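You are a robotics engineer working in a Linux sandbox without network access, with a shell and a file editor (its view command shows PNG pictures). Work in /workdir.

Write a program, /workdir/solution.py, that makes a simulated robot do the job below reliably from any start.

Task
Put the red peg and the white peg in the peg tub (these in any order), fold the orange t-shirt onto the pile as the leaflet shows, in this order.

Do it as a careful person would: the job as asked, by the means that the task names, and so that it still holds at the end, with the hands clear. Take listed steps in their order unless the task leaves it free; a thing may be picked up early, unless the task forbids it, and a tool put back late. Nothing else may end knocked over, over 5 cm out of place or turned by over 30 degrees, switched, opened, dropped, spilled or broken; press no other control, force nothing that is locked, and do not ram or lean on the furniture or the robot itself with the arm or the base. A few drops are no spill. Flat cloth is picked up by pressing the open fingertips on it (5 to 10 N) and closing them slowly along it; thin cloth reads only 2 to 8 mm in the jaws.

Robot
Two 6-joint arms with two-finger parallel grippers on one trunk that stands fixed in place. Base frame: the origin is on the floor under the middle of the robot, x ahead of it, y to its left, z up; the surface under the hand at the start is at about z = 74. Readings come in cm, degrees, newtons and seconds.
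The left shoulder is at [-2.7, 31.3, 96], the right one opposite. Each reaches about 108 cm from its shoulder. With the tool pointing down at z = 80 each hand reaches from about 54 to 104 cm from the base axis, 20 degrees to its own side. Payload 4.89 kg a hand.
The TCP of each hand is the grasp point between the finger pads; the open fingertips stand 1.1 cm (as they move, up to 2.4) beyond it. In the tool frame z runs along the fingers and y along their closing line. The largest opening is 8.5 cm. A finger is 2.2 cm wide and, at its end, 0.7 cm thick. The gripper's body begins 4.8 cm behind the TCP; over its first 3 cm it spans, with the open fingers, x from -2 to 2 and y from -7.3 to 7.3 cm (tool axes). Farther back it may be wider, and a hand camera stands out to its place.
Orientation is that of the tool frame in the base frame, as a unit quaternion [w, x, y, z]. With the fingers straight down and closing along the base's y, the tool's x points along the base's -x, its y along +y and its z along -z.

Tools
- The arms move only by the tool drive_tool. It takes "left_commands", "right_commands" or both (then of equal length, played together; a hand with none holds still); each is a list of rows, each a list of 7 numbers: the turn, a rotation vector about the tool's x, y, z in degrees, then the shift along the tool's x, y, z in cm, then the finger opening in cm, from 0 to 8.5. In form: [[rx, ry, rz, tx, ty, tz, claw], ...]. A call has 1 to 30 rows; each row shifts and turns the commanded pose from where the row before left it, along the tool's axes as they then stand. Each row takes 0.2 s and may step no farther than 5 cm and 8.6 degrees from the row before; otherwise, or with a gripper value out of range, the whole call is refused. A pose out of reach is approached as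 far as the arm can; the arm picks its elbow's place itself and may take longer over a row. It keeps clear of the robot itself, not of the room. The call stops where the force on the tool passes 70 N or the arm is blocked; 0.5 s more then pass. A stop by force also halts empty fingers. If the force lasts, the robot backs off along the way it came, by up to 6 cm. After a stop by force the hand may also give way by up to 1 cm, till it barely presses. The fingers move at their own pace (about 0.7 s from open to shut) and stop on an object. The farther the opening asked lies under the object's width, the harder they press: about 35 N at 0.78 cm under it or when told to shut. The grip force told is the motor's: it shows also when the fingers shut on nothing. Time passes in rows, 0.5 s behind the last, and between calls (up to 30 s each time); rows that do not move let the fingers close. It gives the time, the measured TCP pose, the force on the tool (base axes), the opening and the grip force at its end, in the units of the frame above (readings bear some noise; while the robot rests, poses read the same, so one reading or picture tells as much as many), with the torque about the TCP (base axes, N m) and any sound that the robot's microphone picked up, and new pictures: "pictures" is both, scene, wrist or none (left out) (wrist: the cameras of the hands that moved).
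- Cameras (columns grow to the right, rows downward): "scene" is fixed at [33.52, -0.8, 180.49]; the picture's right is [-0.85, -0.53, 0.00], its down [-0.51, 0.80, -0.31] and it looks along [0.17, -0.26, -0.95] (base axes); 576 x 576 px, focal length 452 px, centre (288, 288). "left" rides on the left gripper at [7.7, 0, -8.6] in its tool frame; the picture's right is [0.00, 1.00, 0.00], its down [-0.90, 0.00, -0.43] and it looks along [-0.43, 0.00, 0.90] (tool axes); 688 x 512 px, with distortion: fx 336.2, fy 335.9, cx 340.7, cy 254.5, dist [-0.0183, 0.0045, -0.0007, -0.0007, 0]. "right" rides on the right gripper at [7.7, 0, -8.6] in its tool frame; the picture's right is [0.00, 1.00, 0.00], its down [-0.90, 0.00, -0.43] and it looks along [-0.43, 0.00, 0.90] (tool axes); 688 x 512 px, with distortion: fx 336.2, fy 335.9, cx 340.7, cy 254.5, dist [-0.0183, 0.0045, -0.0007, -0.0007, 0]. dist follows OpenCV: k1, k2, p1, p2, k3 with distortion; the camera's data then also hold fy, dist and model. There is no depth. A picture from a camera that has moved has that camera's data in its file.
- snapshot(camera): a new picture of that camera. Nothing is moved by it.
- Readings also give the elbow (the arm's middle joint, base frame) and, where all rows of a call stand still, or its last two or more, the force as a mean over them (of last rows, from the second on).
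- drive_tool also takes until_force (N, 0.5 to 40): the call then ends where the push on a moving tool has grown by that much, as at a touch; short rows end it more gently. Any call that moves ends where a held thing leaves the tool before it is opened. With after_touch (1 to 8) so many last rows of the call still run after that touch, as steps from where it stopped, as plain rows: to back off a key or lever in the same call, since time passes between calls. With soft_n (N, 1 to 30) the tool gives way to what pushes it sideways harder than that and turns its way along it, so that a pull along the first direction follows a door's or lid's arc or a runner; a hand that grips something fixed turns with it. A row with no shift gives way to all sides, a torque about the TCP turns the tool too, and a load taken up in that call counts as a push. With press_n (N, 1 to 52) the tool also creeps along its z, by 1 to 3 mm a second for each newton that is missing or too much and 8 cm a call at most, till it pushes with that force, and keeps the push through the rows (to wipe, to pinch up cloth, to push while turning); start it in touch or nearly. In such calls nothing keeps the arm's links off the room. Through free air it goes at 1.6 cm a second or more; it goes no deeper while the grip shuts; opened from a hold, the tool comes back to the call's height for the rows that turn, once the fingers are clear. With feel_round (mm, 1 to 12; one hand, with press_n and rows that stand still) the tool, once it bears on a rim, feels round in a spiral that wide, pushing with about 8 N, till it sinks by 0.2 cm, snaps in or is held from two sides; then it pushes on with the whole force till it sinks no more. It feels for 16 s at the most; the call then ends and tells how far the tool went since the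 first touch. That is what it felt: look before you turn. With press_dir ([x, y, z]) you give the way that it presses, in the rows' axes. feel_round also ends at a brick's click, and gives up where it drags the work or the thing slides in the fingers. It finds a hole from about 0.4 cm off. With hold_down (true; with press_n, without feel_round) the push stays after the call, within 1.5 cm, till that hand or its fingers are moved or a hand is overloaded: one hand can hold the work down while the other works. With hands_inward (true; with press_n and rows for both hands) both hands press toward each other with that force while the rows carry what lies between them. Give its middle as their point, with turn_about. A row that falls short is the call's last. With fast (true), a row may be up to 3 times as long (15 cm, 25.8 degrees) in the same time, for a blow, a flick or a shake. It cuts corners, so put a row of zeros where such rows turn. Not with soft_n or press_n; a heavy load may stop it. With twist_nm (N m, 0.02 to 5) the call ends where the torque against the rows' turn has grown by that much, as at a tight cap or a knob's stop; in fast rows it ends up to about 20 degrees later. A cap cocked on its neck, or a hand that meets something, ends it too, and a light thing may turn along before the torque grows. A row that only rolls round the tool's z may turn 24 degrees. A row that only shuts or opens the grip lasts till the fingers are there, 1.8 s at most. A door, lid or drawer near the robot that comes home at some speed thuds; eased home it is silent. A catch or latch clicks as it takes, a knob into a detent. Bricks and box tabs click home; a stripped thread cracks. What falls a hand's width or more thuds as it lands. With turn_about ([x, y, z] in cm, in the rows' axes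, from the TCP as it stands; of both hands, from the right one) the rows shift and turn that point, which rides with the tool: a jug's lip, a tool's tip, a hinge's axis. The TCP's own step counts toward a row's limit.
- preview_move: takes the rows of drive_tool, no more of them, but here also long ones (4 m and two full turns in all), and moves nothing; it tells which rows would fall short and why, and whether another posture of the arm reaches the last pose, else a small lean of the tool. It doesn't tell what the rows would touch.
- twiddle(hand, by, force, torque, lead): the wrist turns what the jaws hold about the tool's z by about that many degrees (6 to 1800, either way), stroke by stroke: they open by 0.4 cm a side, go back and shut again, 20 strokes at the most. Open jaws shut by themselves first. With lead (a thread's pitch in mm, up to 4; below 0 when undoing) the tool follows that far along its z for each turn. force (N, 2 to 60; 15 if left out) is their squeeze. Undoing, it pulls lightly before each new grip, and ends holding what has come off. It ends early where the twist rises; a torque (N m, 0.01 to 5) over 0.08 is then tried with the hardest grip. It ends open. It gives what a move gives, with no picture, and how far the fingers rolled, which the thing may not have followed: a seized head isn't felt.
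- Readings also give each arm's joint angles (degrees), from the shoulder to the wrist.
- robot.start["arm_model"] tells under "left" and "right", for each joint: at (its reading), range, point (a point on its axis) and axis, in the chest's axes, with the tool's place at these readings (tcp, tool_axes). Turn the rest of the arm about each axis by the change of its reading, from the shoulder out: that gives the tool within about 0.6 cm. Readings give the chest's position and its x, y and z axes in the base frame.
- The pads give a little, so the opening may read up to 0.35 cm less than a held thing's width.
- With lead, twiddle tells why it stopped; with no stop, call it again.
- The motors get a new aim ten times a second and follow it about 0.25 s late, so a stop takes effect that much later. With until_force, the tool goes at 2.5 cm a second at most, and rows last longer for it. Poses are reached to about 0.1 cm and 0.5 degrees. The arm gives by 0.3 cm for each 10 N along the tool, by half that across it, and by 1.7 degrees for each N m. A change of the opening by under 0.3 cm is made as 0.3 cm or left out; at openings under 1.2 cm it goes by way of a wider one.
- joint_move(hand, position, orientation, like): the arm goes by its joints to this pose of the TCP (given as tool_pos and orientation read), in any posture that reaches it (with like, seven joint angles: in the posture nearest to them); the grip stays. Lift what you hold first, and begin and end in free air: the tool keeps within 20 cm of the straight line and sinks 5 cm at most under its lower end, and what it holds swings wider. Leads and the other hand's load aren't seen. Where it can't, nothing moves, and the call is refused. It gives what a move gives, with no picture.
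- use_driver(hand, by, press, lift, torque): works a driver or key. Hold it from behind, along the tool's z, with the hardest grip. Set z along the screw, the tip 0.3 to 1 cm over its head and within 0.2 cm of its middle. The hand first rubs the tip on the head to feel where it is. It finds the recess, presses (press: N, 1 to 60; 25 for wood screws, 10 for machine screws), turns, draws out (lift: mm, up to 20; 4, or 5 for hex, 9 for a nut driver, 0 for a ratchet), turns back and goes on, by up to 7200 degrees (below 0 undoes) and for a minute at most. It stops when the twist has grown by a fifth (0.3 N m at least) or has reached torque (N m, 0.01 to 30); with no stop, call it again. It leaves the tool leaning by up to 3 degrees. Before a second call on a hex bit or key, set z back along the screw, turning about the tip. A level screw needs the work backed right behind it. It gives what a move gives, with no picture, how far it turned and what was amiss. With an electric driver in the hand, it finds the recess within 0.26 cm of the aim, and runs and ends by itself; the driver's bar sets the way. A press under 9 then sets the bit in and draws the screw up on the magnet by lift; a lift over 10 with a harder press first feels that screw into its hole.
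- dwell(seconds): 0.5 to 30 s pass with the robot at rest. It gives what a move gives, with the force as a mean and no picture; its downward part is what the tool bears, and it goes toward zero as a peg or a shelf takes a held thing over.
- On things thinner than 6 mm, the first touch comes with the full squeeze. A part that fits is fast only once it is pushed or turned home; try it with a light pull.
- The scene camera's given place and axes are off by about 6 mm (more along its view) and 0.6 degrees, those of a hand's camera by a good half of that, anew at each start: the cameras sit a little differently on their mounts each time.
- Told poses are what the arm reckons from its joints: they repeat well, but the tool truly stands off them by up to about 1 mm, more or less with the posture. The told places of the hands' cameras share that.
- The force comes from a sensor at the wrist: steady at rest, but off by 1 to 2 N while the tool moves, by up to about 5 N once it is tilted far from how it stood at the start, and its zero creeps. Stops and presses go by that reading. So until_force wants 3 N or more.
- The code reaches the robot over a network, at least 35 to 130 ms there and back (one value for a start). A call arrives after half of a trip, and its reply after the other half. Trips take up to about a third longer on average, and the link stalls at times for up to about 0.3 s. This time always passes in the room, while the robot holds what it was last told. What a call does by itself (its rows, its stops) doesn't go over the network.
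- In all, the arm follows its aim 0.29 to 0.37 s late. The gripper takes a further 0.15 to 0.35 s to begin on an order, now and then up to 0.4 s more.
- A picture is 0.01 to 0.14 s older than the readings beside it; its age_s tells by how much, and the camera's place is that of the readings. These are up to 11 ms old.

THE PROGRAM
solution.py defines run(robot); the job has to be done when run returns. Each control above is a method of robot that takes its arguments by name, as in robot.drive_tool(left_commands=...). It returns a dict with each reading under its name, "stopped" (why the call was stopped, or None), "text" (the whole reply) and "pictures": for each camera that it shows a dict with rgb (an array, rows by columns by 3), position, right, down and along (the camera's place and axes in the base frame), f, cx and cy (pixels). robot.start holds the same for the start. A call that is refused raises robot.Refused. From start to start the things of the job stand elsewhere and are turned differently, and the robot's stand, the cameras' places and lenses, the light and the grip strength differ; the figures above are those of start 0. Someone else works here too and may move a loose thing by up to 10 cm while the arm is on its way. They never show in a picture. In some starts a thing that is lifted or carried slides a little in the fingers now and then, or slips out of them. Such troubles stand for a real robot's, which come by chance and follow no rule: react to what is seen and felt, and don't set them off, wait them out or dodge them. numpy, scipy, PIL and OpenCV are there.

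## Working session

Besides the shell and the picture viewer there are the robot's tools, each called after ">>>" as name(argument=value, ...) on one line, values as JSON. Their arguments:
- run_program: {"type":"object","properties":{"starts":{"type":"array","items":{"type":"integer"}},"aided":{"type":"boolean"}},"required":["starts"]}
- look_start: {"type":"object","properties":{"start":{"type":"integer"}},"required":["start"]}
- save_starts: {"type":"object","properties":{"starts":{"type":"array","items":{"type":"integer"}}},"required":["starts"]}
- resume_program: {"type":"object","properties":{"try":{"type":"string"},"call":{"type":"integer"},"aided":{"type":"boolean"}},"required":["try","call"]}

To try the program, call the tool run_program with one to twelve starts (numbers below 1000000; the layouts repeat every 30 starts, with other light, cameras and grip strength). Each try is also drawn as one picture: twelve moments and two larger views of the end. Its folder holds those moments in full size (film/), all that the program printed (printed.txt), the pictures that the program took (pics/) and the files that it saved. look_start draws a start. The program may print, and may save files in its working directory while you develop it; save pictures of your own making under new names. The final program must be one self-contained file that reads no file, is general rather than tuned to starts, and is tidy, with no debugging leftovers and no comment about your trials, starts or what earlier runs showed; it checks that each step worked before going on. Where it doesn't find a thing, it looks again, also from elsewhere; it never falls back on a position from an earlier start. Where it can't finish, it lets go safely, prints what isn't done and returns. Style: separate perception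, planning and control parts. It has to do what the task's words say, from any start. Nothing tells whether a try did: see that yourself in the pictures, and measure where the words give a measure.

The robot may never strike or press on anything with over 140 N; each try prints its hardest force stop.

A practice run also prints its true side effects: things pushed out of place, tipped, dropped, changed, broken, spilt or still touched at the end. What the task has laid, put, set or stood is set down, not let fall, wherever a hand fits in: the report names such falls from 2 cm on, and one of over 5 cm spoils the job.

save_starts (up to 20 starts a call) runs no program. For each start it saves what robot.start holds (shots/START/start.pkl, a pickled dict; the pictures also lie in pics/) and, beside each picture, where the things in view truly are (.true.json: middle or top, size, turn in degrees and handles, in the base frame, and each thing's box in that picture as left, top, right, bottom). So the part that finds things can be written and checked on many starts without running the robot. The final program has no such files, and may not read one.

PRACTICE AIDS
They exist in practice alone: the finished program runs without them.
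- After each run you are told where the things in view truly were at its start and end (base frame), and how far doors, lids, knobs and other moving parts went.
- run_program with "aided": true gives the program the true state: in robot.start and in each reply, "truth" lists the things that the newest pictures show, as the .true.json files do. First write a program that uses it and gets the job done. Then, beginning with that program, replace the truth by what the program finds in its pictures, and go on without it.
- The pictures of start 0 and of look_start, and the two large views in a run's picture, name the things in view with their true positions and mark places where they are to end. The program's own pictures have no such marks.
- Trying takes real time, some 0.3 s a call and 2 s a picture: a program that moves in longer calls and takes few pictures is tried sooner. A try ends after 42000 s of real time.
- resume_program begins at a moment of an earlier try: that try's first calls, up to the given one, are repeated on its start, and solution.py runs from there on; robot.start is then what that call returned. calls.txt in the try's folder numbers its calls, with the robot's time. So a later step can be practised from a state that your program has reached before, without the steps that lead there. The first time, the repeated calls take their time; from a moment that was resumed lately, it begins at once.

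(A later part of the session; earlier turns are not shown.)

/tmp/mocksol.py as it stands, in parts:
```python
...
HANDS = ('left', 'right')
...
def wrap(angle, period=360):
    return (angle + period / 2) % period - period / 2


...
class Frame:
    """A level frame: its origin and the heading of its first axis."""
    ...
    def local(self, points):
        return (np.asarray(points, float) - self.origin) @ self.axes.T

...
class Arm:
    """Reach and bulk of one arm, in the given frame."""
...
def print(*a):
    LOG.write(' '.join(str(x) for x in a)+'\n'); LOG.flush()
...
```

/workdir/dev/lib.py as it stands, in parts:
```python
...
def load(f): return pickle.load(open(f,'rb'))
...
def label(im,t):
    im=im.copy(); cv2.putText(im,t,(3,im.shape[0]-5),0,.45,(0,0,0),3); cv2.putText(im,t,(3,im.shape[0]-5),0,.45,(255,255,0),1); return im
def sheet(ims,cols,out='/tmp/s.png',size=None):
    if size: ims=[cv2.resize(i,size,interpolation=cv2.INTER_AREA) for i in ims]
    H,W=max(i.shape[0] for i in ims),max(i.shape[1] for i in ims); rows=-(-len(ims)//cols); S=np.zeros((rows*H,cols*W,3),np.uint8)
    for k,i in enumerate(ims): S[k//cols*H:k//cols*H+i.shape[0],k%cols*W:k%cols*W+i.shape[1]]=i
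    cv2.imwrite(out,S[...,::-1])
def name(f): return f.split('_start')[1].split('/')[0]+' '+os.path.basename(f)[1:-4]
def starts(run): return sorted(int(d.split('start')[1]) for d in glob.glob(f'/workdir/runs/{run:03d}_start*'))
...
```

View /tmp/s.png

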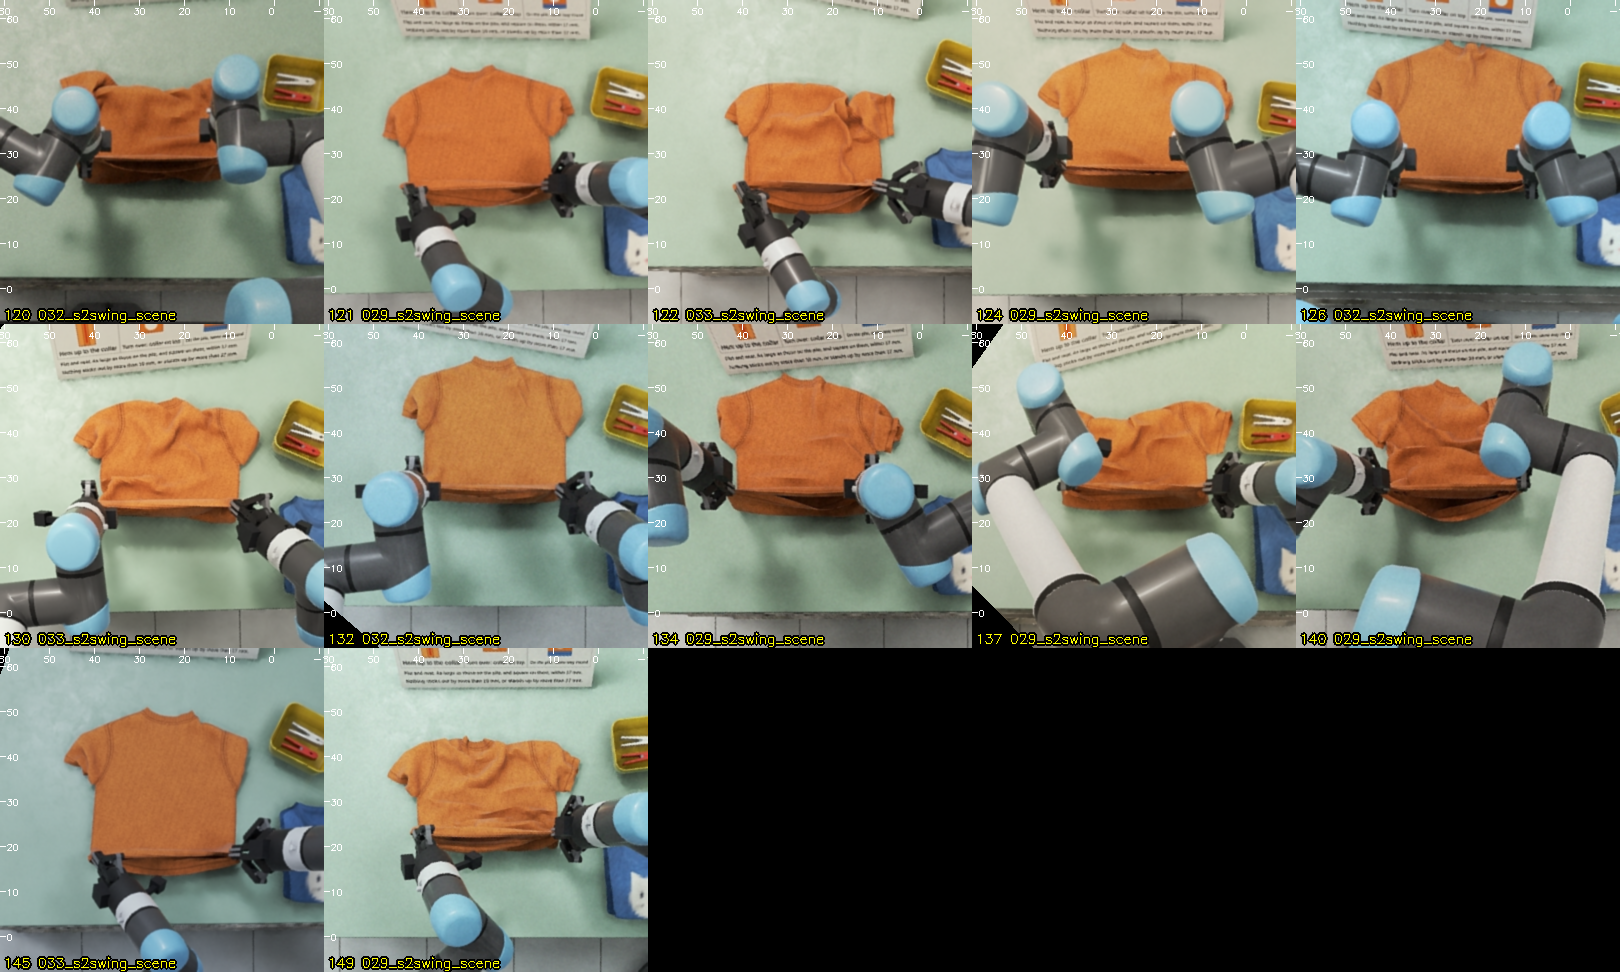

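```bash
cd /workdir; cat > /tmp/a.py <<'E'
from lib import *
L=load('/workdir/dev/layouts.pkl')
ims=[]
for s in (122,145):
    for f in sorted(glob.glob(f'/workdir/runs/012_start{s}/p00[123]*')): ims.append(label(cv2.resize(load(f)['rgb'],(560,420)),name(f)))
sheet(ims,3)
for s in starts(12):
    print(s,[l.strip() for l in open(f'/workdir/runs/012_start{s}/log.txt') if l.startswith('PILE')][0])
rows=[]
for k,l in L.items():
    F=Frame(l['u']*l['a0']+l['v']*l['b0'],l['th']); rows.append((k,round(l['th']),*[Arm(h,F).base[:2].round().tolist() for h in HANDS],F.local(l['T']['pile']['centre'][:2]).round(1).tolist(),round(wrap(l['T']['pile']['yaw']+90-l['th'])),F.local(l['T']['peg tub']['centre'][:2]).round().tolist() if 'peg tub' in l['T'] else None))
for r in sorted(rows,key=lambda r:(r[1]<-20,r[2][1])): print(r)
E
dev/py /tmp/a.py
```

```text
120 PILE [14.5, -9.9] 5.0 [23.0, 19.0] true [14.8, -9.8, 3.1] 5.0
121 PILE [14.6, -10.0] 1.0 [22.5, 18.7] true [14.3, -10.0, 3.1] 0.5
122 PILE [20.6, -10.5] 5.8 [22.7, 18.8] true [20.8, -10.5, 3.1] 6.0
124 PILE [15.8, -11.8] 3.5 [22.6, 18.5] true [15.6, -11.7, 3.1] 4.0
126 PILE [15.6, -8.3] 1.3 [22.6, 18.8] true [15.5, -8.6, 3.1] 1.0
130 PILE [13.3, -11.2] 3.6 [22.5, 18.6] true [14.0, -11.7, 3.1] 3.5
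132 PILE [14.6, -10.6] 4.0 [22.6, 18.7] true [14.5, -10.5, 3.1] 5.0
134 PILE [15.8, -11.9] 5.5 [22.9, 18.9] true [15.7, -11.7, 3.1] 6.0
137 PILE [14.9, -13.8] 2.7 [22.6, 18.6] true [14.7, -13.2, 3.1] 3.0
140 PILE [15.0, -11.8] 8.4 [22.9, 18.8] true [15.2, -11.6, 3.1] 8.0
145 PILE [16.2, -12.6] 2.4 [23.2, 19.1] true [16.2, -11.9, 3.1] 2.0
149 PILE [15.4, -10.7] 3.5 [23.1, 19.0] true [15.8, -10.6, 3.1] 4.0
(17, 0, [-20.0, 34.0], [-20.0, -50.0], [14.3, -10.0], 3, [39.0, -4.0])
(14, 0, [-34.0, 44.0], [-34.0, -40.0], [16.2, -10.0], 6, [42.0, -7.0])
(12, 0, [-46.0, 45.0], [-46.0, -39.0], [13.2, -10.0], 6, [39.0, -7.0])
(15, 0, [-51.0, 47.0], [-51.0, -37.0], [14.2, -10.0], 9, None)
(19, 0, [-20.0, 48.0], [-20.0, -36.0], [15.4, -10.0], 0, [39.0, -8.0])
(10, 0, [-54.0, 50.0], [-54.0, -34.0], [14.5, -10.0], 3, None)
(8, 0, [-41.0, 51.0], [-41.0, -33.0], [14.5, -10.0], 4, [40.0, -10.0])
(16, 0, [-19.0, 52.0], [-20.0, -32.0], [15.4, -10.0], 0, [38.0, -7.0])
(27, 0, [-45.0, 54.0], [-44.0, -30.0], [15.6, -10.0], -2, [39.0, -8.0])
(28, -1, [-30.0, 54.0], [-29.0, -30.0], [15.8, -10.0], 9, [41.0, -5.0])
(21, 1, [-49.0, 55.0], [-51.0, -29.0], [14.3, -10.0], 0, None)
(5, 0, [-44.0, 56.0], [-44.0, -28.0], [15.8, -10.0], 5, None)
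(24, 0, [-18.0, 60.0], [-18.0, -24.0], [17.0, -10.0], 3, [41.0, -7.0])
(26, 0, [-50.0, 60.0], [-50.0, -24.0], [14.0, -10.0], 1, [36.0, -5.0])
(4, 0, [-27.0, 64.0], [-26.0, -20.0], [14.5, -10.0], 4, [38.0, -9.0])
(6, 0, [-20.0, 64.0], [-20.0, -20.0], [15.7, -10.0], 1, [42.0, -6.0])
(13, 0, [-50.0, 69.0], [-50.0, -15.0], [14.0, -10.0], 4, None)
(22, 0, [-26.0, 73.0], [-25.0, -11.0], [15.3, -10.0], 4, None)
(0, 0, [-19.0, 83.0], [-20.0, -1.0], [14.5, -10.0], 4, [42.0, -3.0])
(20, 0, [-20.0, 97.0], [-21.0, 13.0], [14.1, -10.0], 8, [41.0, -13.0])
(2, -44, [-62.0, -25.0], [-3.0, -85.0], [15.2, -10.0], 6, [41.0, -8.0])
(18, -46, [-61.0, -21.0], [-1.0, -80.0], [15.7, -10.0], -6, [38.0, -9.0])
(9, -46, [-57.0, -16.0], [3.0, -75.0], [14.4, -10.0], 1, [37.0, -11.0])
(11, -45, [-56.0, -16.0], [4.0, -75.0], [15.5, -10.0], 3, [40.0, -8.0])
(25, -45, [-65.0, -15.0], [-6.0, -74.0], [16.5, -10.0], 2, [41.0, -6.0])
(1, -45, [-56.0, -14.0], [3.0, -74.0], [14.3, -10.0], 0, [42.0, -6.0])
(3, -45, [-61.0, -14.0], [-1.0, -73.0], [16.1, -10.0], 8, [41.0, -4.0])
(7, -45, [-61.0, -11.0], [-1.0, -70.0], [14.4, -10.0], 1, [40.0, -14.0])
(23, -45, [-51.0, -9.0], [9.0, -68.0], [15.5, -10.0], -1, [40.0, -3.0])
(29, -45, [-57.0, -8.0], [2.0, -68.0], [15.0, -10.0], 4, [41.0, -9.0])
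```

View /tmp/s.png

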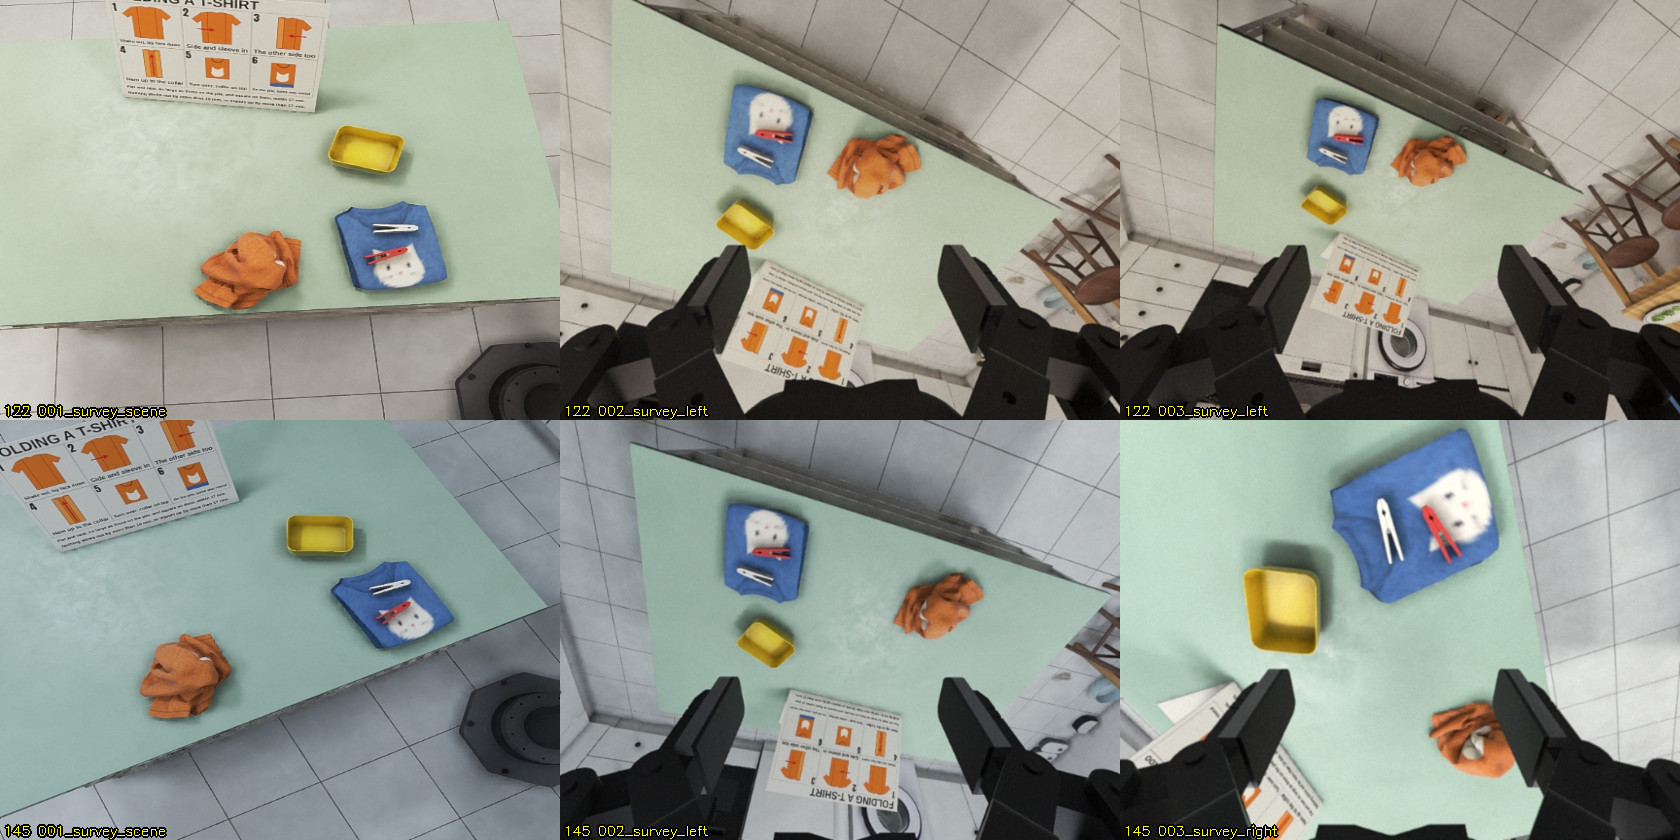

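```bash
cd /workdir; ls; wc -l src/* dev/*.py dev/*.sh; cat src/10_geometry.py
```

```text
dev
old
pics
runs
shots
solution.py
src
start0
   181 src/10_geometry.py
   297 src/20_perception.py
   254 src/30_routes.py
   199 src/35_moves.py
   137 src/40_control.py
   312 src/50_job.py
    35 dev/arm.py
   115 dev/base.py
    37 dev/chain.py
    35 dev/chain2.py
    26 dev/col.py
    15 dev/e1.py
    39 dev/e2.py
    65 dev/e3.py
    18 dev/e4.py
   196 dev/e5.py
    13 dev/e6.py
     6 dev/ed.py
   104 dev/instr.py
    36 dev/layouts.py
    52 dev/lib.py
    25 dev/mock0.py
    48 dev/mock1.py
    75 dev/mock2.py
    14 dev/ortho.py
    19 dev/sheet.py
    17 dev/t_layout.py
    12 dev/var.py
     6 dev/mk.sh
     2 dev/mockall.sh
  2390 total
import re
from collections import namedtuple
from dataclasses import dataclass, replace
from itertools import product

import cv2
import numpy as np
from scipy.ndimage import convolve1d
from scipy.spatial.distance import cdist
from scipy.spatial.transform import Rotation

# Lengths are in cm and angles in degrees. Work is planned in the table's frame:
# a runs inward from its near edge, b to the left, h up from its top.

HANDS = ('left', 'right')
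SIDE = {'left': 1, 'right': -1}
TABLE_Z = 74.0
UP = np.array([0., 0., 1.])


class Trouble(Exception):
    """A step could not be planned or did not work."""


# ---------------------------------------------------------------- geometry

def unit(v):
    v = np.asarray(v, float)
    return v / np.linalg.norm(v, axis=-1, keepdims=True)


def heading(v):
    return float(np.degrees(np.arctan2(v[1], v[0])))


def towards(angle):
    return np.array([np.cos(np.radians(angle)), np.sin(np.radians(angle))])


def wrap(angle, period=360):
    return (angle + period / 2) % period - period / 2


@dataclass
class Frame:
    """A level frame: its origin and the heading of its first axis."""
    origin: np.ndarray
    angle: float

    @property
    def axes(self):
        return np.array([towards(self.angle), towards(self.angle + 90)])

    def local(self, points):
        return (np.asarray(points, float) - self.origin) @ self.axes.T

    def outer(self, points):
        return self.origin + np.asarray(points, float) @ self.axes

    def moved(self, shift):
        return Frame(self.origin + shift, self.angle)

    def direction(self, v):
        """A direction of the robot's base frame in this frame."""
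        return np.append(self.axes @ np.asarray(v[:2], float), v[2])

    def place(self, p):
        """A point of the robot's base frame in this frame, with its height over the table."""
        return np.append(self.local(p[:2]), p[2] - TABLE_Z)


@dataclass
class Box:
    """Something that stands on the table: its middle and heading, half its length and width, its height."""
    frame: Frame
    half: np.ndarray
    height: float

    @property
    def corners(self):
        return self.frame.outer(np.array([[1, 1], [1, -1], [-1, -1], [-1, 1]]) * self.half)

    def distance(self, points):
        return np.linalg.norm(np.maximum(0, np.abs(self.frame.local(points)) - self.half), axis=-1)


# ---------------------------------------------------------------- arm model
# A spot is [a, b, h, yaw, lean_a, lean_b]: where the fingertips are, the heading of the
# tool's -x (its camera is behind) and the way and angle by which the fingers lean.

FINGER_TIP = 2.4
FINGER_HALF_WIDTH = 1.1
HAND_CAMERA = np.array([7.7, 0., -8.6])
UPPER_ARM, FOREARM, WRIST_SIDE, WRIST_LINK, TOOL_LENGTH = 42.5, 39.2, 13.4, 10.0, 24.2
LONGEST, SHORTEST, MOST_ROLL, MOST_RISE = 80.8, 20.0, 163.0, 120.0
EASY_SPAN, FAST_SPAN = 78.0, 73.0
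TRUNK_FRONT, TRUNK_TOP = 18.0, 11.0
# Spheres that cover the gripper: centre in tool axes, and radius.
TOOL_SPHERES = np.array([[0, 0, -26, 4.6], [0, 0, -20, 4.3], [0, 0, -15, 4.3], [0, 0, -10.5, 4.2],
                         [7.3, 0, -10, 2.9], [0, 4.4, -6, 2.2], [0, -4.4, -6, 2.2], [0, 0, -6, 2.2],
                         [0, 0, -2, 2.0], [0, 0, 1, 2.0]])
UPPER_SPHERES, FINGER_SPHERES = 13, 2


def tool_poses(spots):
    """TCP positions and orientations of spots."""
    spots = np.atleast_2d(spots)
    yaw = np.radians(spots[:, 3])
    c, s, o = np.cos(yaw), np.sin(yaw), np.zeros(len(spots))
    down = np.array([[-c, -s, o], [-s, c, o], [o, o, o - 1]]).transpose(2, 0, 1)
    lean = Rotation.from_rotvec(np.stack([spots[:, 5], -spots[:, 4], o], 1), degrees=True)
    turn = lean.as_matrix() @ down
    clear = FINGER_HALF_WIDTH * np.abs(turn[:, 2, :1])
    return spots[:, :3] - FINGER_TIP * turn[:, :, 2] + clear * UP, turn


def spot_of(position, turn, yaw_near):
    """The spot of a TCP pose, with the yaw that is nearest to yaw_near."""
    along = turn[:, 2]
    level = np.hypot(*along[:2])
    lean = along[:2] / max(level, 1e-9) * np.degrees(np.arctan2(level, -along[2]))
    upright = Rotation.from_rotvec([-lean[1], lean[0], 0], degrees=True).as_matrix() @ turn
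    yaw = yaw_near + wrap(heading(-upright[:, 0]) - yaw_near)
    tip = position + FINGER_TIP * along - FINGER_HALF_WIDTH * abs(turn[2, 0]) * UP
    return np.array([*tip, yaw, *lean])


class Arm:
    """Reach and bulk of one arm, in the given frame."""

    def __init__(self, hand, frame):
        self.side = SIDE[hand]
        self.frame = frame
        self.base = frame.place([6.0, 42.0 * self.side, 96.0])
        self.ahead = -frame.angle

    def bearing(self, point):
        return self.ahead + wrap(heading(np.asarray(point[:2]) - self.base[:2]) - self.ahead)

    def distance(self, point):
        return float(np.linalg.norm(np.asarray(point[:2]) - self.base[:2]))

    def rest(self, outward):
        bearing = self.ahead + outward * self.side
        return np.array([*(self.base[:2] + 52 * towards(bearing)), 38, bearing, 0, 0])

    def posture(self, spots, easy=EASY_SPAN):
        """For each spot: how hard it is on the arm (inf if out of reach), and spheres over the arm."""
        spots = np.atleast_2d(spots)
        tcp, turn = tool_poses(spots)
        wrist3 = tcp - TOOL_LENGTH * turn[:, :, 2]
        out = wrist3 - self.base
        radius = np.hypot(out[:, 0], out[:, 1])
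        swing = np.arctan2(out[:, 1], out[:, 0]) + self.side * np.arcsin(np.minimum(1, WRIST_SIDE / radius))
        forward = np.stack([np.cos(swing), np.sin(swing), 0 * swing], 1)
        left = np.cross(UP, forward)
        wrist2 = wrist3 - WRIST_LINK * unit(np.cross(turn[:, :, 2], left))
        wrist1 = wrist2 + self.side * WRIST_SIDE * left
        span = np.linalg.norm(wrist1 - self.base, axis=1)
        rise = np.arctan2(wrist1[:, 2] - self.base[2], ((wrist1 - self.base) * forward).sum(1)) + np.arccos(
            np.clip((UPPER_ARM ** 2 + span ** 2 - FOREARM ** 2) / (2 * UPPER_ARM * span), -1, 1))
        elbow = self.base + UPPER_ARM * (forward * np.cos(rise)[:, None] + UP * np.sin(rise)[:, None])
        link = (wrist3 - wrist2) / WRIST_LINK
        roll = np.degrees(np.arctan2((turn[:, :, 0] * np.cross(turn[:, :, 2], link)).sum(1),
                                     -(turn[:, :, 0] * link).sum(1)))
        wound = spots[:, 3] - self.ahead - wrap(np.degrees(swing) - self.ahead)
        fine = ((span < LONGEST) & (span > SHORTEST) & (radius > 22) & (rise < np.radians(MOST_RISE))
                & (np.abs(roll) < MOST_ROLL) & (np.abs(wound) < 215) & ((np.abs(wound) < 120) | (wound * roll > 0)))
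        strain = (np.maximum(0, span - easy) / 1.5) ** 2 + (np.maximum(0, 28 - np.minimum(span, radius)) / 5) ** 2

        inner = -self.side * 13.8 * left
        links = [(self.base + inner, self.base + 0 * inner, 2, 10.5), (self.base + inner, elbow + inner, 4, 7.5),
                 (elbow, wrist1, 7, 4.4), (wrist1, wrist2, 3, 4.6), (wrist2, (wrist2 + wrist3) / 2, 2, 4.6)]
        centres = [p + (q - p) * t for p, q, count, _ in links for t in np.linspace(0, 1, count)]
        centres += [tcp + turn @ sphere[:3] for sphere in TOOL_SPHERES]
        centres = np.stack(centres, 1)
        radii = np.array([size for _, _, count, size in links for _ in range(count)] + list(TOOL_SPHERES[:, 3]))
        off_trunk = np.hypot(np.maximum(0, self.frame.outer(centres[:, :, :2])[:, :, 0] - TRUNK_FRONT),
                             np.maximum(0, centres[:, :, 2] - TRUNK_TOP))
        fine &= (off_trunk > radii)[:, UPPER_SPHERES:].all(1)
        return np.where(fine, strain, np.inf), centres, radii
```

```bash
cd /workdir; cat src/20_perception.py
```

```text
# ---------------------------------------------------------------- perception: maps and masks

PIXEL = 0.2
FINGER_ROW = 298
# Ranges of hue, and the least saturation and brightness.
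Colour = namedtuple('Colour', 'low high saturation brightness')
ORANGE, YELLOW = Colour(10, 43, 0.40, 0.12), Colour(39, 70, 0.42, 0.2)
BLUE, RED = Colour(204, 232, 0.30, 0.08), Colour(-22, 9, 0.42, 0.15)


def disc(radius):
    size = 2 * int(round(radius / PIXEL)) + 1
    return cv2.getStructuringElement(cv2.MORPH_ELLIPSE, (size, size))


def morph(mask, how, radius):
    return cv2.morphologyEx(mask.astype(np.uint8), how, disc(radius)) > 0


def filled(mask):
    outlines = cv2.findContours(mask.astype(np.uint8), cv2.RETR_EXTERNAL, cv2.CHAIN_APPROX_NONE)[0]
    return cv2.drawContours(np.zeros(mask.shape, np.uint8), outlines, -1, 1, -1) > 0


def area(mask):
    return np.count_nonzero(mask) * PIXEL ** 2


def hull(points):
    return cv2.convexHull(np.float32(points))[:, 0].astype(float)


class TopView:
    """A picture redrawn as a map of the level plane at some height over the table."""

    def __init__(self, picture, centre, half, height):
        steps = np.arange(half, -half, -PIXEL)
        self.grid = np.stack(np.meshgrid(centre[0] + steps, centre[1] + steps, indexing='ij'), -1)
        rays = np.dstack([self.grid, np.full(self.grid.shape[:2], height)]) - picture['position']
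        depth = np.maximum(rays @ picture['along'], 1e-3)
        x, y = rays @ picture['right'] / depth, rays @ picture['down'] / depth
        k1, k2, p1, p2, k3 = picture.get('dist', (0,) * 5)
        r2 = np.minimum(x * x + y * y, 4)
        gain = 1 + r2 * (k1 + r2 * (k2 + r2 * k3))
        column = picture['cx'] + picture['f'] * (x * gain + 2 * p1 * x * y + p2 * (r2 + 2 * x * x))
        row = picture['cy'] + picture.get('fy', picture['f']) * (y * gain + p1 * (r2 + 2 * y * y) + 2 * p2 * x * y)
        rows, columns = picture['rgb'].shape[:2]
        self.seen = ((r2 < 4) & (column >= 0) & (column <= columns - 1) & (row >= 0)
                     & (row <= (FINGER_ROW if picture['on_hand'] else rows - 1)))
        rgb = cv2.remap(picture['rgb'], np.float32(column), np.float32(row), cv2.INTER_LINEAR,
                        borderMode=cv2.BORDER_REPLICATE)
        self.rgb = cv2.GaussianBlur(np.float32(rgb) / 255, (0, 0), 0.7)
        self.hue, self.saturation, self.brightness = cv2.split(cv2.cvtColor(self.rgb, cv2.COLOR_RGB2HSV))

    def shows(self, colour):
        return (self.seen & ((self.hue - colour.low) % 360 < colour.high - colour.low)
                & (self.saturation > colour.saturation) & (self.brightness > colour.brightness))

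    def shirt_colour(self):
        """The shirt's orange in this picture: the brighter that is, the nearer it comes to the tub's yellow."""
        mask = self.patch(ORANGE, 120)
        hue = 0 if mask is None else np.median(self.hue[mask & self.shows(ORANGE)])
        return ORANGE._replace(high=max(36, hue + 8))

    def white_marks(self):
        """From 0 to 1: how much paler each point is than what lies round it."""
        pale = np.uint8(255 * self.rgb.min(-1))
        ground = cv2.medianBlur(pale, len(disc(3.2)))
        return np.clip((np.float32(pale) - ground) / (0.2 * np.percentile(pale[self.seen], 98) + 1), 0, 1)

    def patch(self, colour, least):
        """The mask of a patch of a colour with its holes filled: a large one near the middle of the map.
        None if there is none of at least so many square cm."""
        mask = filled(morph(morph(self.shows(colour), cv2.MORPH_CLOSE, 0.4), cv2.MORPH_OPEN, 0.4))
        _, labels, stats, middles = cv2.connectedComponentsWithStats(mask.astype(np.uint8))
        areas = stats[1:, cv2.CC_STAT_AREA] * PIXEL ** 2
        off = np.linalg.norm(middles[1:] - len(mask) / 2, axis=1) / len(mask)
        merit = np.where(areas >= least, np.minimum(areas, 4 * least) / (1 + (4 * off) ** 2), 0)
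        return labels == 1 + merit.argmax() if merit.any() else None

    def whole(self, mask):
        """Whether a thing lies all within what the picture shows."""
        unseen = ~self.seen
        unseen[[0, -1]] = unseen[:, [0, -1]] = True
        return not (morph(mask, cv2.MORPH_DILATE, 0.4) & unseen).any()

    def match(self, evidence, outline, angles, reach):
        """The frame, within reach of the map's middle, in which an outline best holds the evidence
        and has none round about it; and how well it does so, from 0 to 1."""
        size = int((np.linalg.norm(outline, axis=1).max() + 1.2) / PIXEL)
        seen = np.float32(self.seen)
        evidence = np.float32(evidence) * seen
        allowed = np.linalg.norm(self.grid - self.grid.mean((0, 1)), axis=-1) < reach
        best = (None, -1.0)
        for angle in angles:
            corners = (size - Frame(0, angle).outer(outline) / PIXEL)[:, ::-1]
            inside = cv2.fillPoly(np.zeros((2 * size + 1,) * 2, np.uint8), [np.int32(corners * 16)], 1, shift=4)
            round_about = morph(inside, cv2.MORPH_DILATE, 1.0) & ~morph(inside, cv2.MORPH_DILATE, 0.2)
            means = []
            for zone in np.float32([inside, round_about]):
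                total, shown = (cv2.filter2D(image, -1, zone / zone.sum(), borderType=cv2.BORDER_CONSTANT)[allowed]
                                for image in (evidence, seen))
                means.append(total / np.maximum(shown, max(0.1, 0.6 * shown.max())))
            score = means[0] - means[1]
            if score.max() > best[1]:
                best = (Frame(self.grid[allowed][score.argmax()], float(angle)), float(score.max()))
        return best


# ---------------------------------------------------------------- perception: the things

PILE_HEIGHT, TUB_HEIGHT, TUB_FLOOR, PEG_HEIGHT = 4.2, 5.0, 0.4, 1.6
PEG_OUTLINE = np.array([(4.2, 0.3), (3.2, 0.65), (0, 0.75), (-4.2, 1.0), (-4.2, 0.65), (-0.8, 0.2), (-0.8, -0.2),
                        (-4.2, -0.65), (-4.2, -1.0), (0, -0.75), (3.2, -0.65), (4.2, -0.3)])


def find_layout(picture):
    """From the scene camera: the middles of the pile and of the heap, and a frame on the table's edge."""
    view = TopView(picture, (50, -10), 75, 3.0)
    masks = [view.patch(colour, 120) for colour in (BLUE, view.shirt_colour())]
    if any(mask is None for mask in masks):
        return None
    pile, heap = (view.grid[mask].mean(0) for mask in masks)
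    frame = table_frame(picture, pile, round(heading(heap - pile)) - 90, 25)
    return frame and (pile, heap, frame)


def table_frame(picture, pile, angle, spread):
    """A frame on the table's near edge, in front of the pile: the sharpest straight step from floor to top."""
    view = TopView(picture, Frame(pile, angle).outer([0, 15]), 48, 0.0)
    red, green, blue = cv2.split(view.rgb)
    greenness = (green - (red + blue) / 2) / (red + green + blue + 0.05)
    bare = view.seen & (np.abs(Frame(pile, angle).local(view.grid) - [15, 20]) < [16, 12]).all(-1)
    if not bare.any():
        return None
    likeness = 1 + np.clip((greenness - np.median(greenness[bare])) / 0.025, -1, 0)
    likeness[~view.seen] = np.nan
    inward = np.arange(-28, -8, PIXEL)
    band = np.stack(np.meshgrid(inward, np.arange(-18, 50, 0.5), indexing='ij'), -1)
    best = (0.35, None)
    for trial in angle + np.arange(-spread, spread + 0.1, 0.5):
        cells = np.float32(view.grid[0, 0] - Frame(pile, trial).outer(band)) / PIXEL
        strip = cv2.remap(likeness, cells[..., 1], cells[..., 0], cv2.INTER_NEAREST, borderValue=np.nan)
        steps = convolve1d(strip, np.repeat([1, -1], 5) / 5, axis=0, mode='constant', cval=np.nan)
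        score = np.nansum(steps, 1) / np.maximum(np.isfinite(steps).sum(1), 50)
        if score.max() > best[0]:
            best = (score.max(), Frame(Frame(pile, trial).outer([inward[score.argmax()] + PIXEL / 2, 10]), trial))
    return best[1]


def upright_box(points, angle, height):
    """The box round some points whose sides follow their outline, headed within 45 degrees of angle."""
    outline = hull(points)
    edges = np.roll(outline, -1, 0) - outline
    lengths, headings = np.linalg.norm(edges, axis=1), np.array([heading(edge) for edge in edges])
    angle += wrap(cv2.minAreaRect(np.float32(points))[2] - angle, 90)
    for _ in range(3):
        off = wrap(headings - angle, 90)
        angle += np.average(off, weights=lengths * (np.abs(off) < 8) + 1e-6)
    low, high = np.percentile(Frame(0, angle).local(points), [0.1, 99.9], axis=0)
    return Box(Frame(Frame(0, angle).outer((low + high) / 2), angle), (high - low) / 2 + PIXEL / 2, height)


def find_box(picture, near, colour, least, height):
    view = TopView(picture, near, 28, height)
    mask = view.patch(colour, least)
    return upright_box(view.grid[mask], 0.0, height) if mask is not None and view.whole(mask) else None


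def find_pile(picture, near):
    """The pile's box, with its rounded edges, which lie in shade."""
    pile = find_box(picture, near, BLUE, 150, PILE_HEIGHT)
    return pile and replace(pile, half=pile.half + [0.8, 0.55])


def find_tub(picture, near):
    """The tub's box, headed along its length."""
    tub = find_box(picture, near, YELLOW, 80, TUB_HEIGHT)
    if tub and tub.half[1] > tub.half[0]:
        return Box(Frame(tub.frame.origin, tub.frame.angle + 90), tub.half[::-1], tub.height)
    return tub


def tub_shift(picture, tub):
    """How far the tub stands from where it was, by a picture that shows a part of it."""
    view = TopView(picture, tub.frame.origin, 22, tub.height)
    mask = view.patch(YELLOW, 25)
    if mask is None:
        return None
    frame, score = view.match(mask, tub.frame.local(tub.corners), tub.frame.angle + np.arange(-45, 46, 5), 12)
    return frame.origin - tub.frame.origin if score > 0.6 else None


def find_peg(picture, colour, near, reach, floor, angles=range(0, 360, 8)):
    """The frame of a peg that lies on a level floor, within reach of a point."""
    view = TopView(picture, near, reach + 6, floor + 0.8 * PEG_HEIGHT)
    if not view.seen.any():
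        return None
    evidence = view.shows(RED) if colour == 'red' else view.white_marks() * (view.saturation < 0.4)
    frame, _ = view.match(evidence, PEG_OUTLINE, angles, reach)
    frame, score = view.match(evidence, PEG_OUTLINE, frame.angle + np.arange(-6, 7, 2), reach)
    return frame if score > 0.45 else None


def peg_in_tub(picture, colour, tub):
    view = TopView(picture, tub.frame.origin, 10, TUB_FLOOR + PEG_HEIGHT)
    white = view.seen & (view.saturation < 0.38) & (view.brightness > 0.25)
    inside = (np.abs(tub.frame.local(view.grid)) < tub.half - 0.8).all(-1)
    return area((view.shows(RED) if colour == 'red' else white) & inside) > 3.5


# ---------------------------------------------------------------- perception: the shirt

def find_shirt(picture, near, height):
    """The points that the shirt covers, if it is all in view."""
    view = TopView(picture, near, 38, height)
    mask = view.patch(view.shirt_colour(), 150)
    return view.grid[mask] if mask is not None and view.whole(mask) else None


def shows_print(picture, near, height):
    view = TopView(picture, near, 38, height)
    mask = view.patch(view.shirt_colour(), 150)
    return mask is not None and area(morph(mask & ~view.shows(ORANGE), cv2.MORPH_OPEN, 0.6)) > 15


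def common(points, others):
    return points[np.isin(points @ [1, 1j], others @ [1, 1j])]


def extreme(points, direction):
    """The middle of the few points that lie farthest in a direction."""
    along = points @ unit(direction)
    return points[along > along.max() - 0.25].mean(0)


def extents(points, axis, stations):
    """The least and the greatest other coordinate of the points at each station along an axis."""
    rows = [points[np.abs(points[:, axis] - station) < 0.3, 1 - axis] for station in stations]
    return np.array([(row.min(), row.max()) if len(row) else (np.nan, np.nan) for row in rows]).T


def straight_line(x, y):
    """The slope and offset of the line that most of the points follow."""
    x, y = x[np.isfinite(y)], y[np.isfinite(y)]
    if len(x) < 8:
        raise Trouble('the shirt has no straight side')
    line = np.polyfit(x, y, 1)
    for scale in (1.0, 0.5, 0.3, 0.3):
        line = np.polyfit(x, y, 1, w=1 / (1 + ((y - np.polyval(line, x)) / scale) ** 2))
    return line


def sleeve_ends(points):
    """The two ends of a heap's longest diameter, the left one first."""
    outline = hull(points)
    gaps = cdist(outline, outline)
    return sorted(outline[list(np.unravel_index(gaps.argmax(), gaps.shape))], key=lambda p: -p[1])


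class Outline:
    """The shirt seen from above, in a frame that runs from the middle of its near end along its middle line.
    Its sides are straight for so far from that end. With a guide, only one side is: the one that lies
    so far to the left of the middle line."""

    def __init__(self, points, angle, straight, guide=None):
        self.frame = Frame(points.mean(0), angle)
        for _ in range(4):
            local = self.frame.local(points)
            near = np.percentile(local[:, 0], 2) - 0.5
            stations = np.arange(near + 3, min(near + straight, local[:, 0].max() - 4), 0.5)
            right, left = extents(local, 0, stations)
            middle = (left + right) / 2 if guide is None else (left if guide > 0 else right) - guide
            slope, offset = straight_line(stations, middle)
            self.frame = Frame(self.frame.outer([near, offset + slope * near]),
                               self.frame.angle + np.degrees(np.arctan(slope)))
        self.width = float(np.nanmedian(left - right))
        near_end = extents(self.frame.local(points), 1, np.arange(-7, 7.1, 0.5))[0]
        self.frame.origin = self.frame.outer([np.nanmedian(near_end), 0])
        self.points = self.frame.local(points)
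        self.length = float(self.points[:, 0].max())
        self.middle = Frame(self.frame.outer([self.length / 2, 0]), self.frame.angle)

    def corner(self, side):
        """A corner of the near end: where its line meets that of the side."""
        edge = extents(self.points, 0, np.arange(1.5, 4.6, 0.5))[int(side > 0)]
        edge = np.nanmedian(edge)
        return np.array([np.nanmedian(extents(self.points, 1, edge - side * np.arange(1, 3.1, 0.5))[0]), edge])

    def lies_open(self):
        """Whether the body is spread with both shoulders out, whatever the sleeves do."""
        shoulders = extents(self.points, 1, np.array([-0.3, -0.2, 0.2, 0.3]) * self.width)[1]
        sides = extents(self.points, 0, np.arange(2, 0.6 * self.width))
        return bool(self.length > 1.3 * self.width and shoulders.min() > 1.22 * self.width
                    and np.abs(np.abs(sides) - self.width / 2).max() < 1.3)
```

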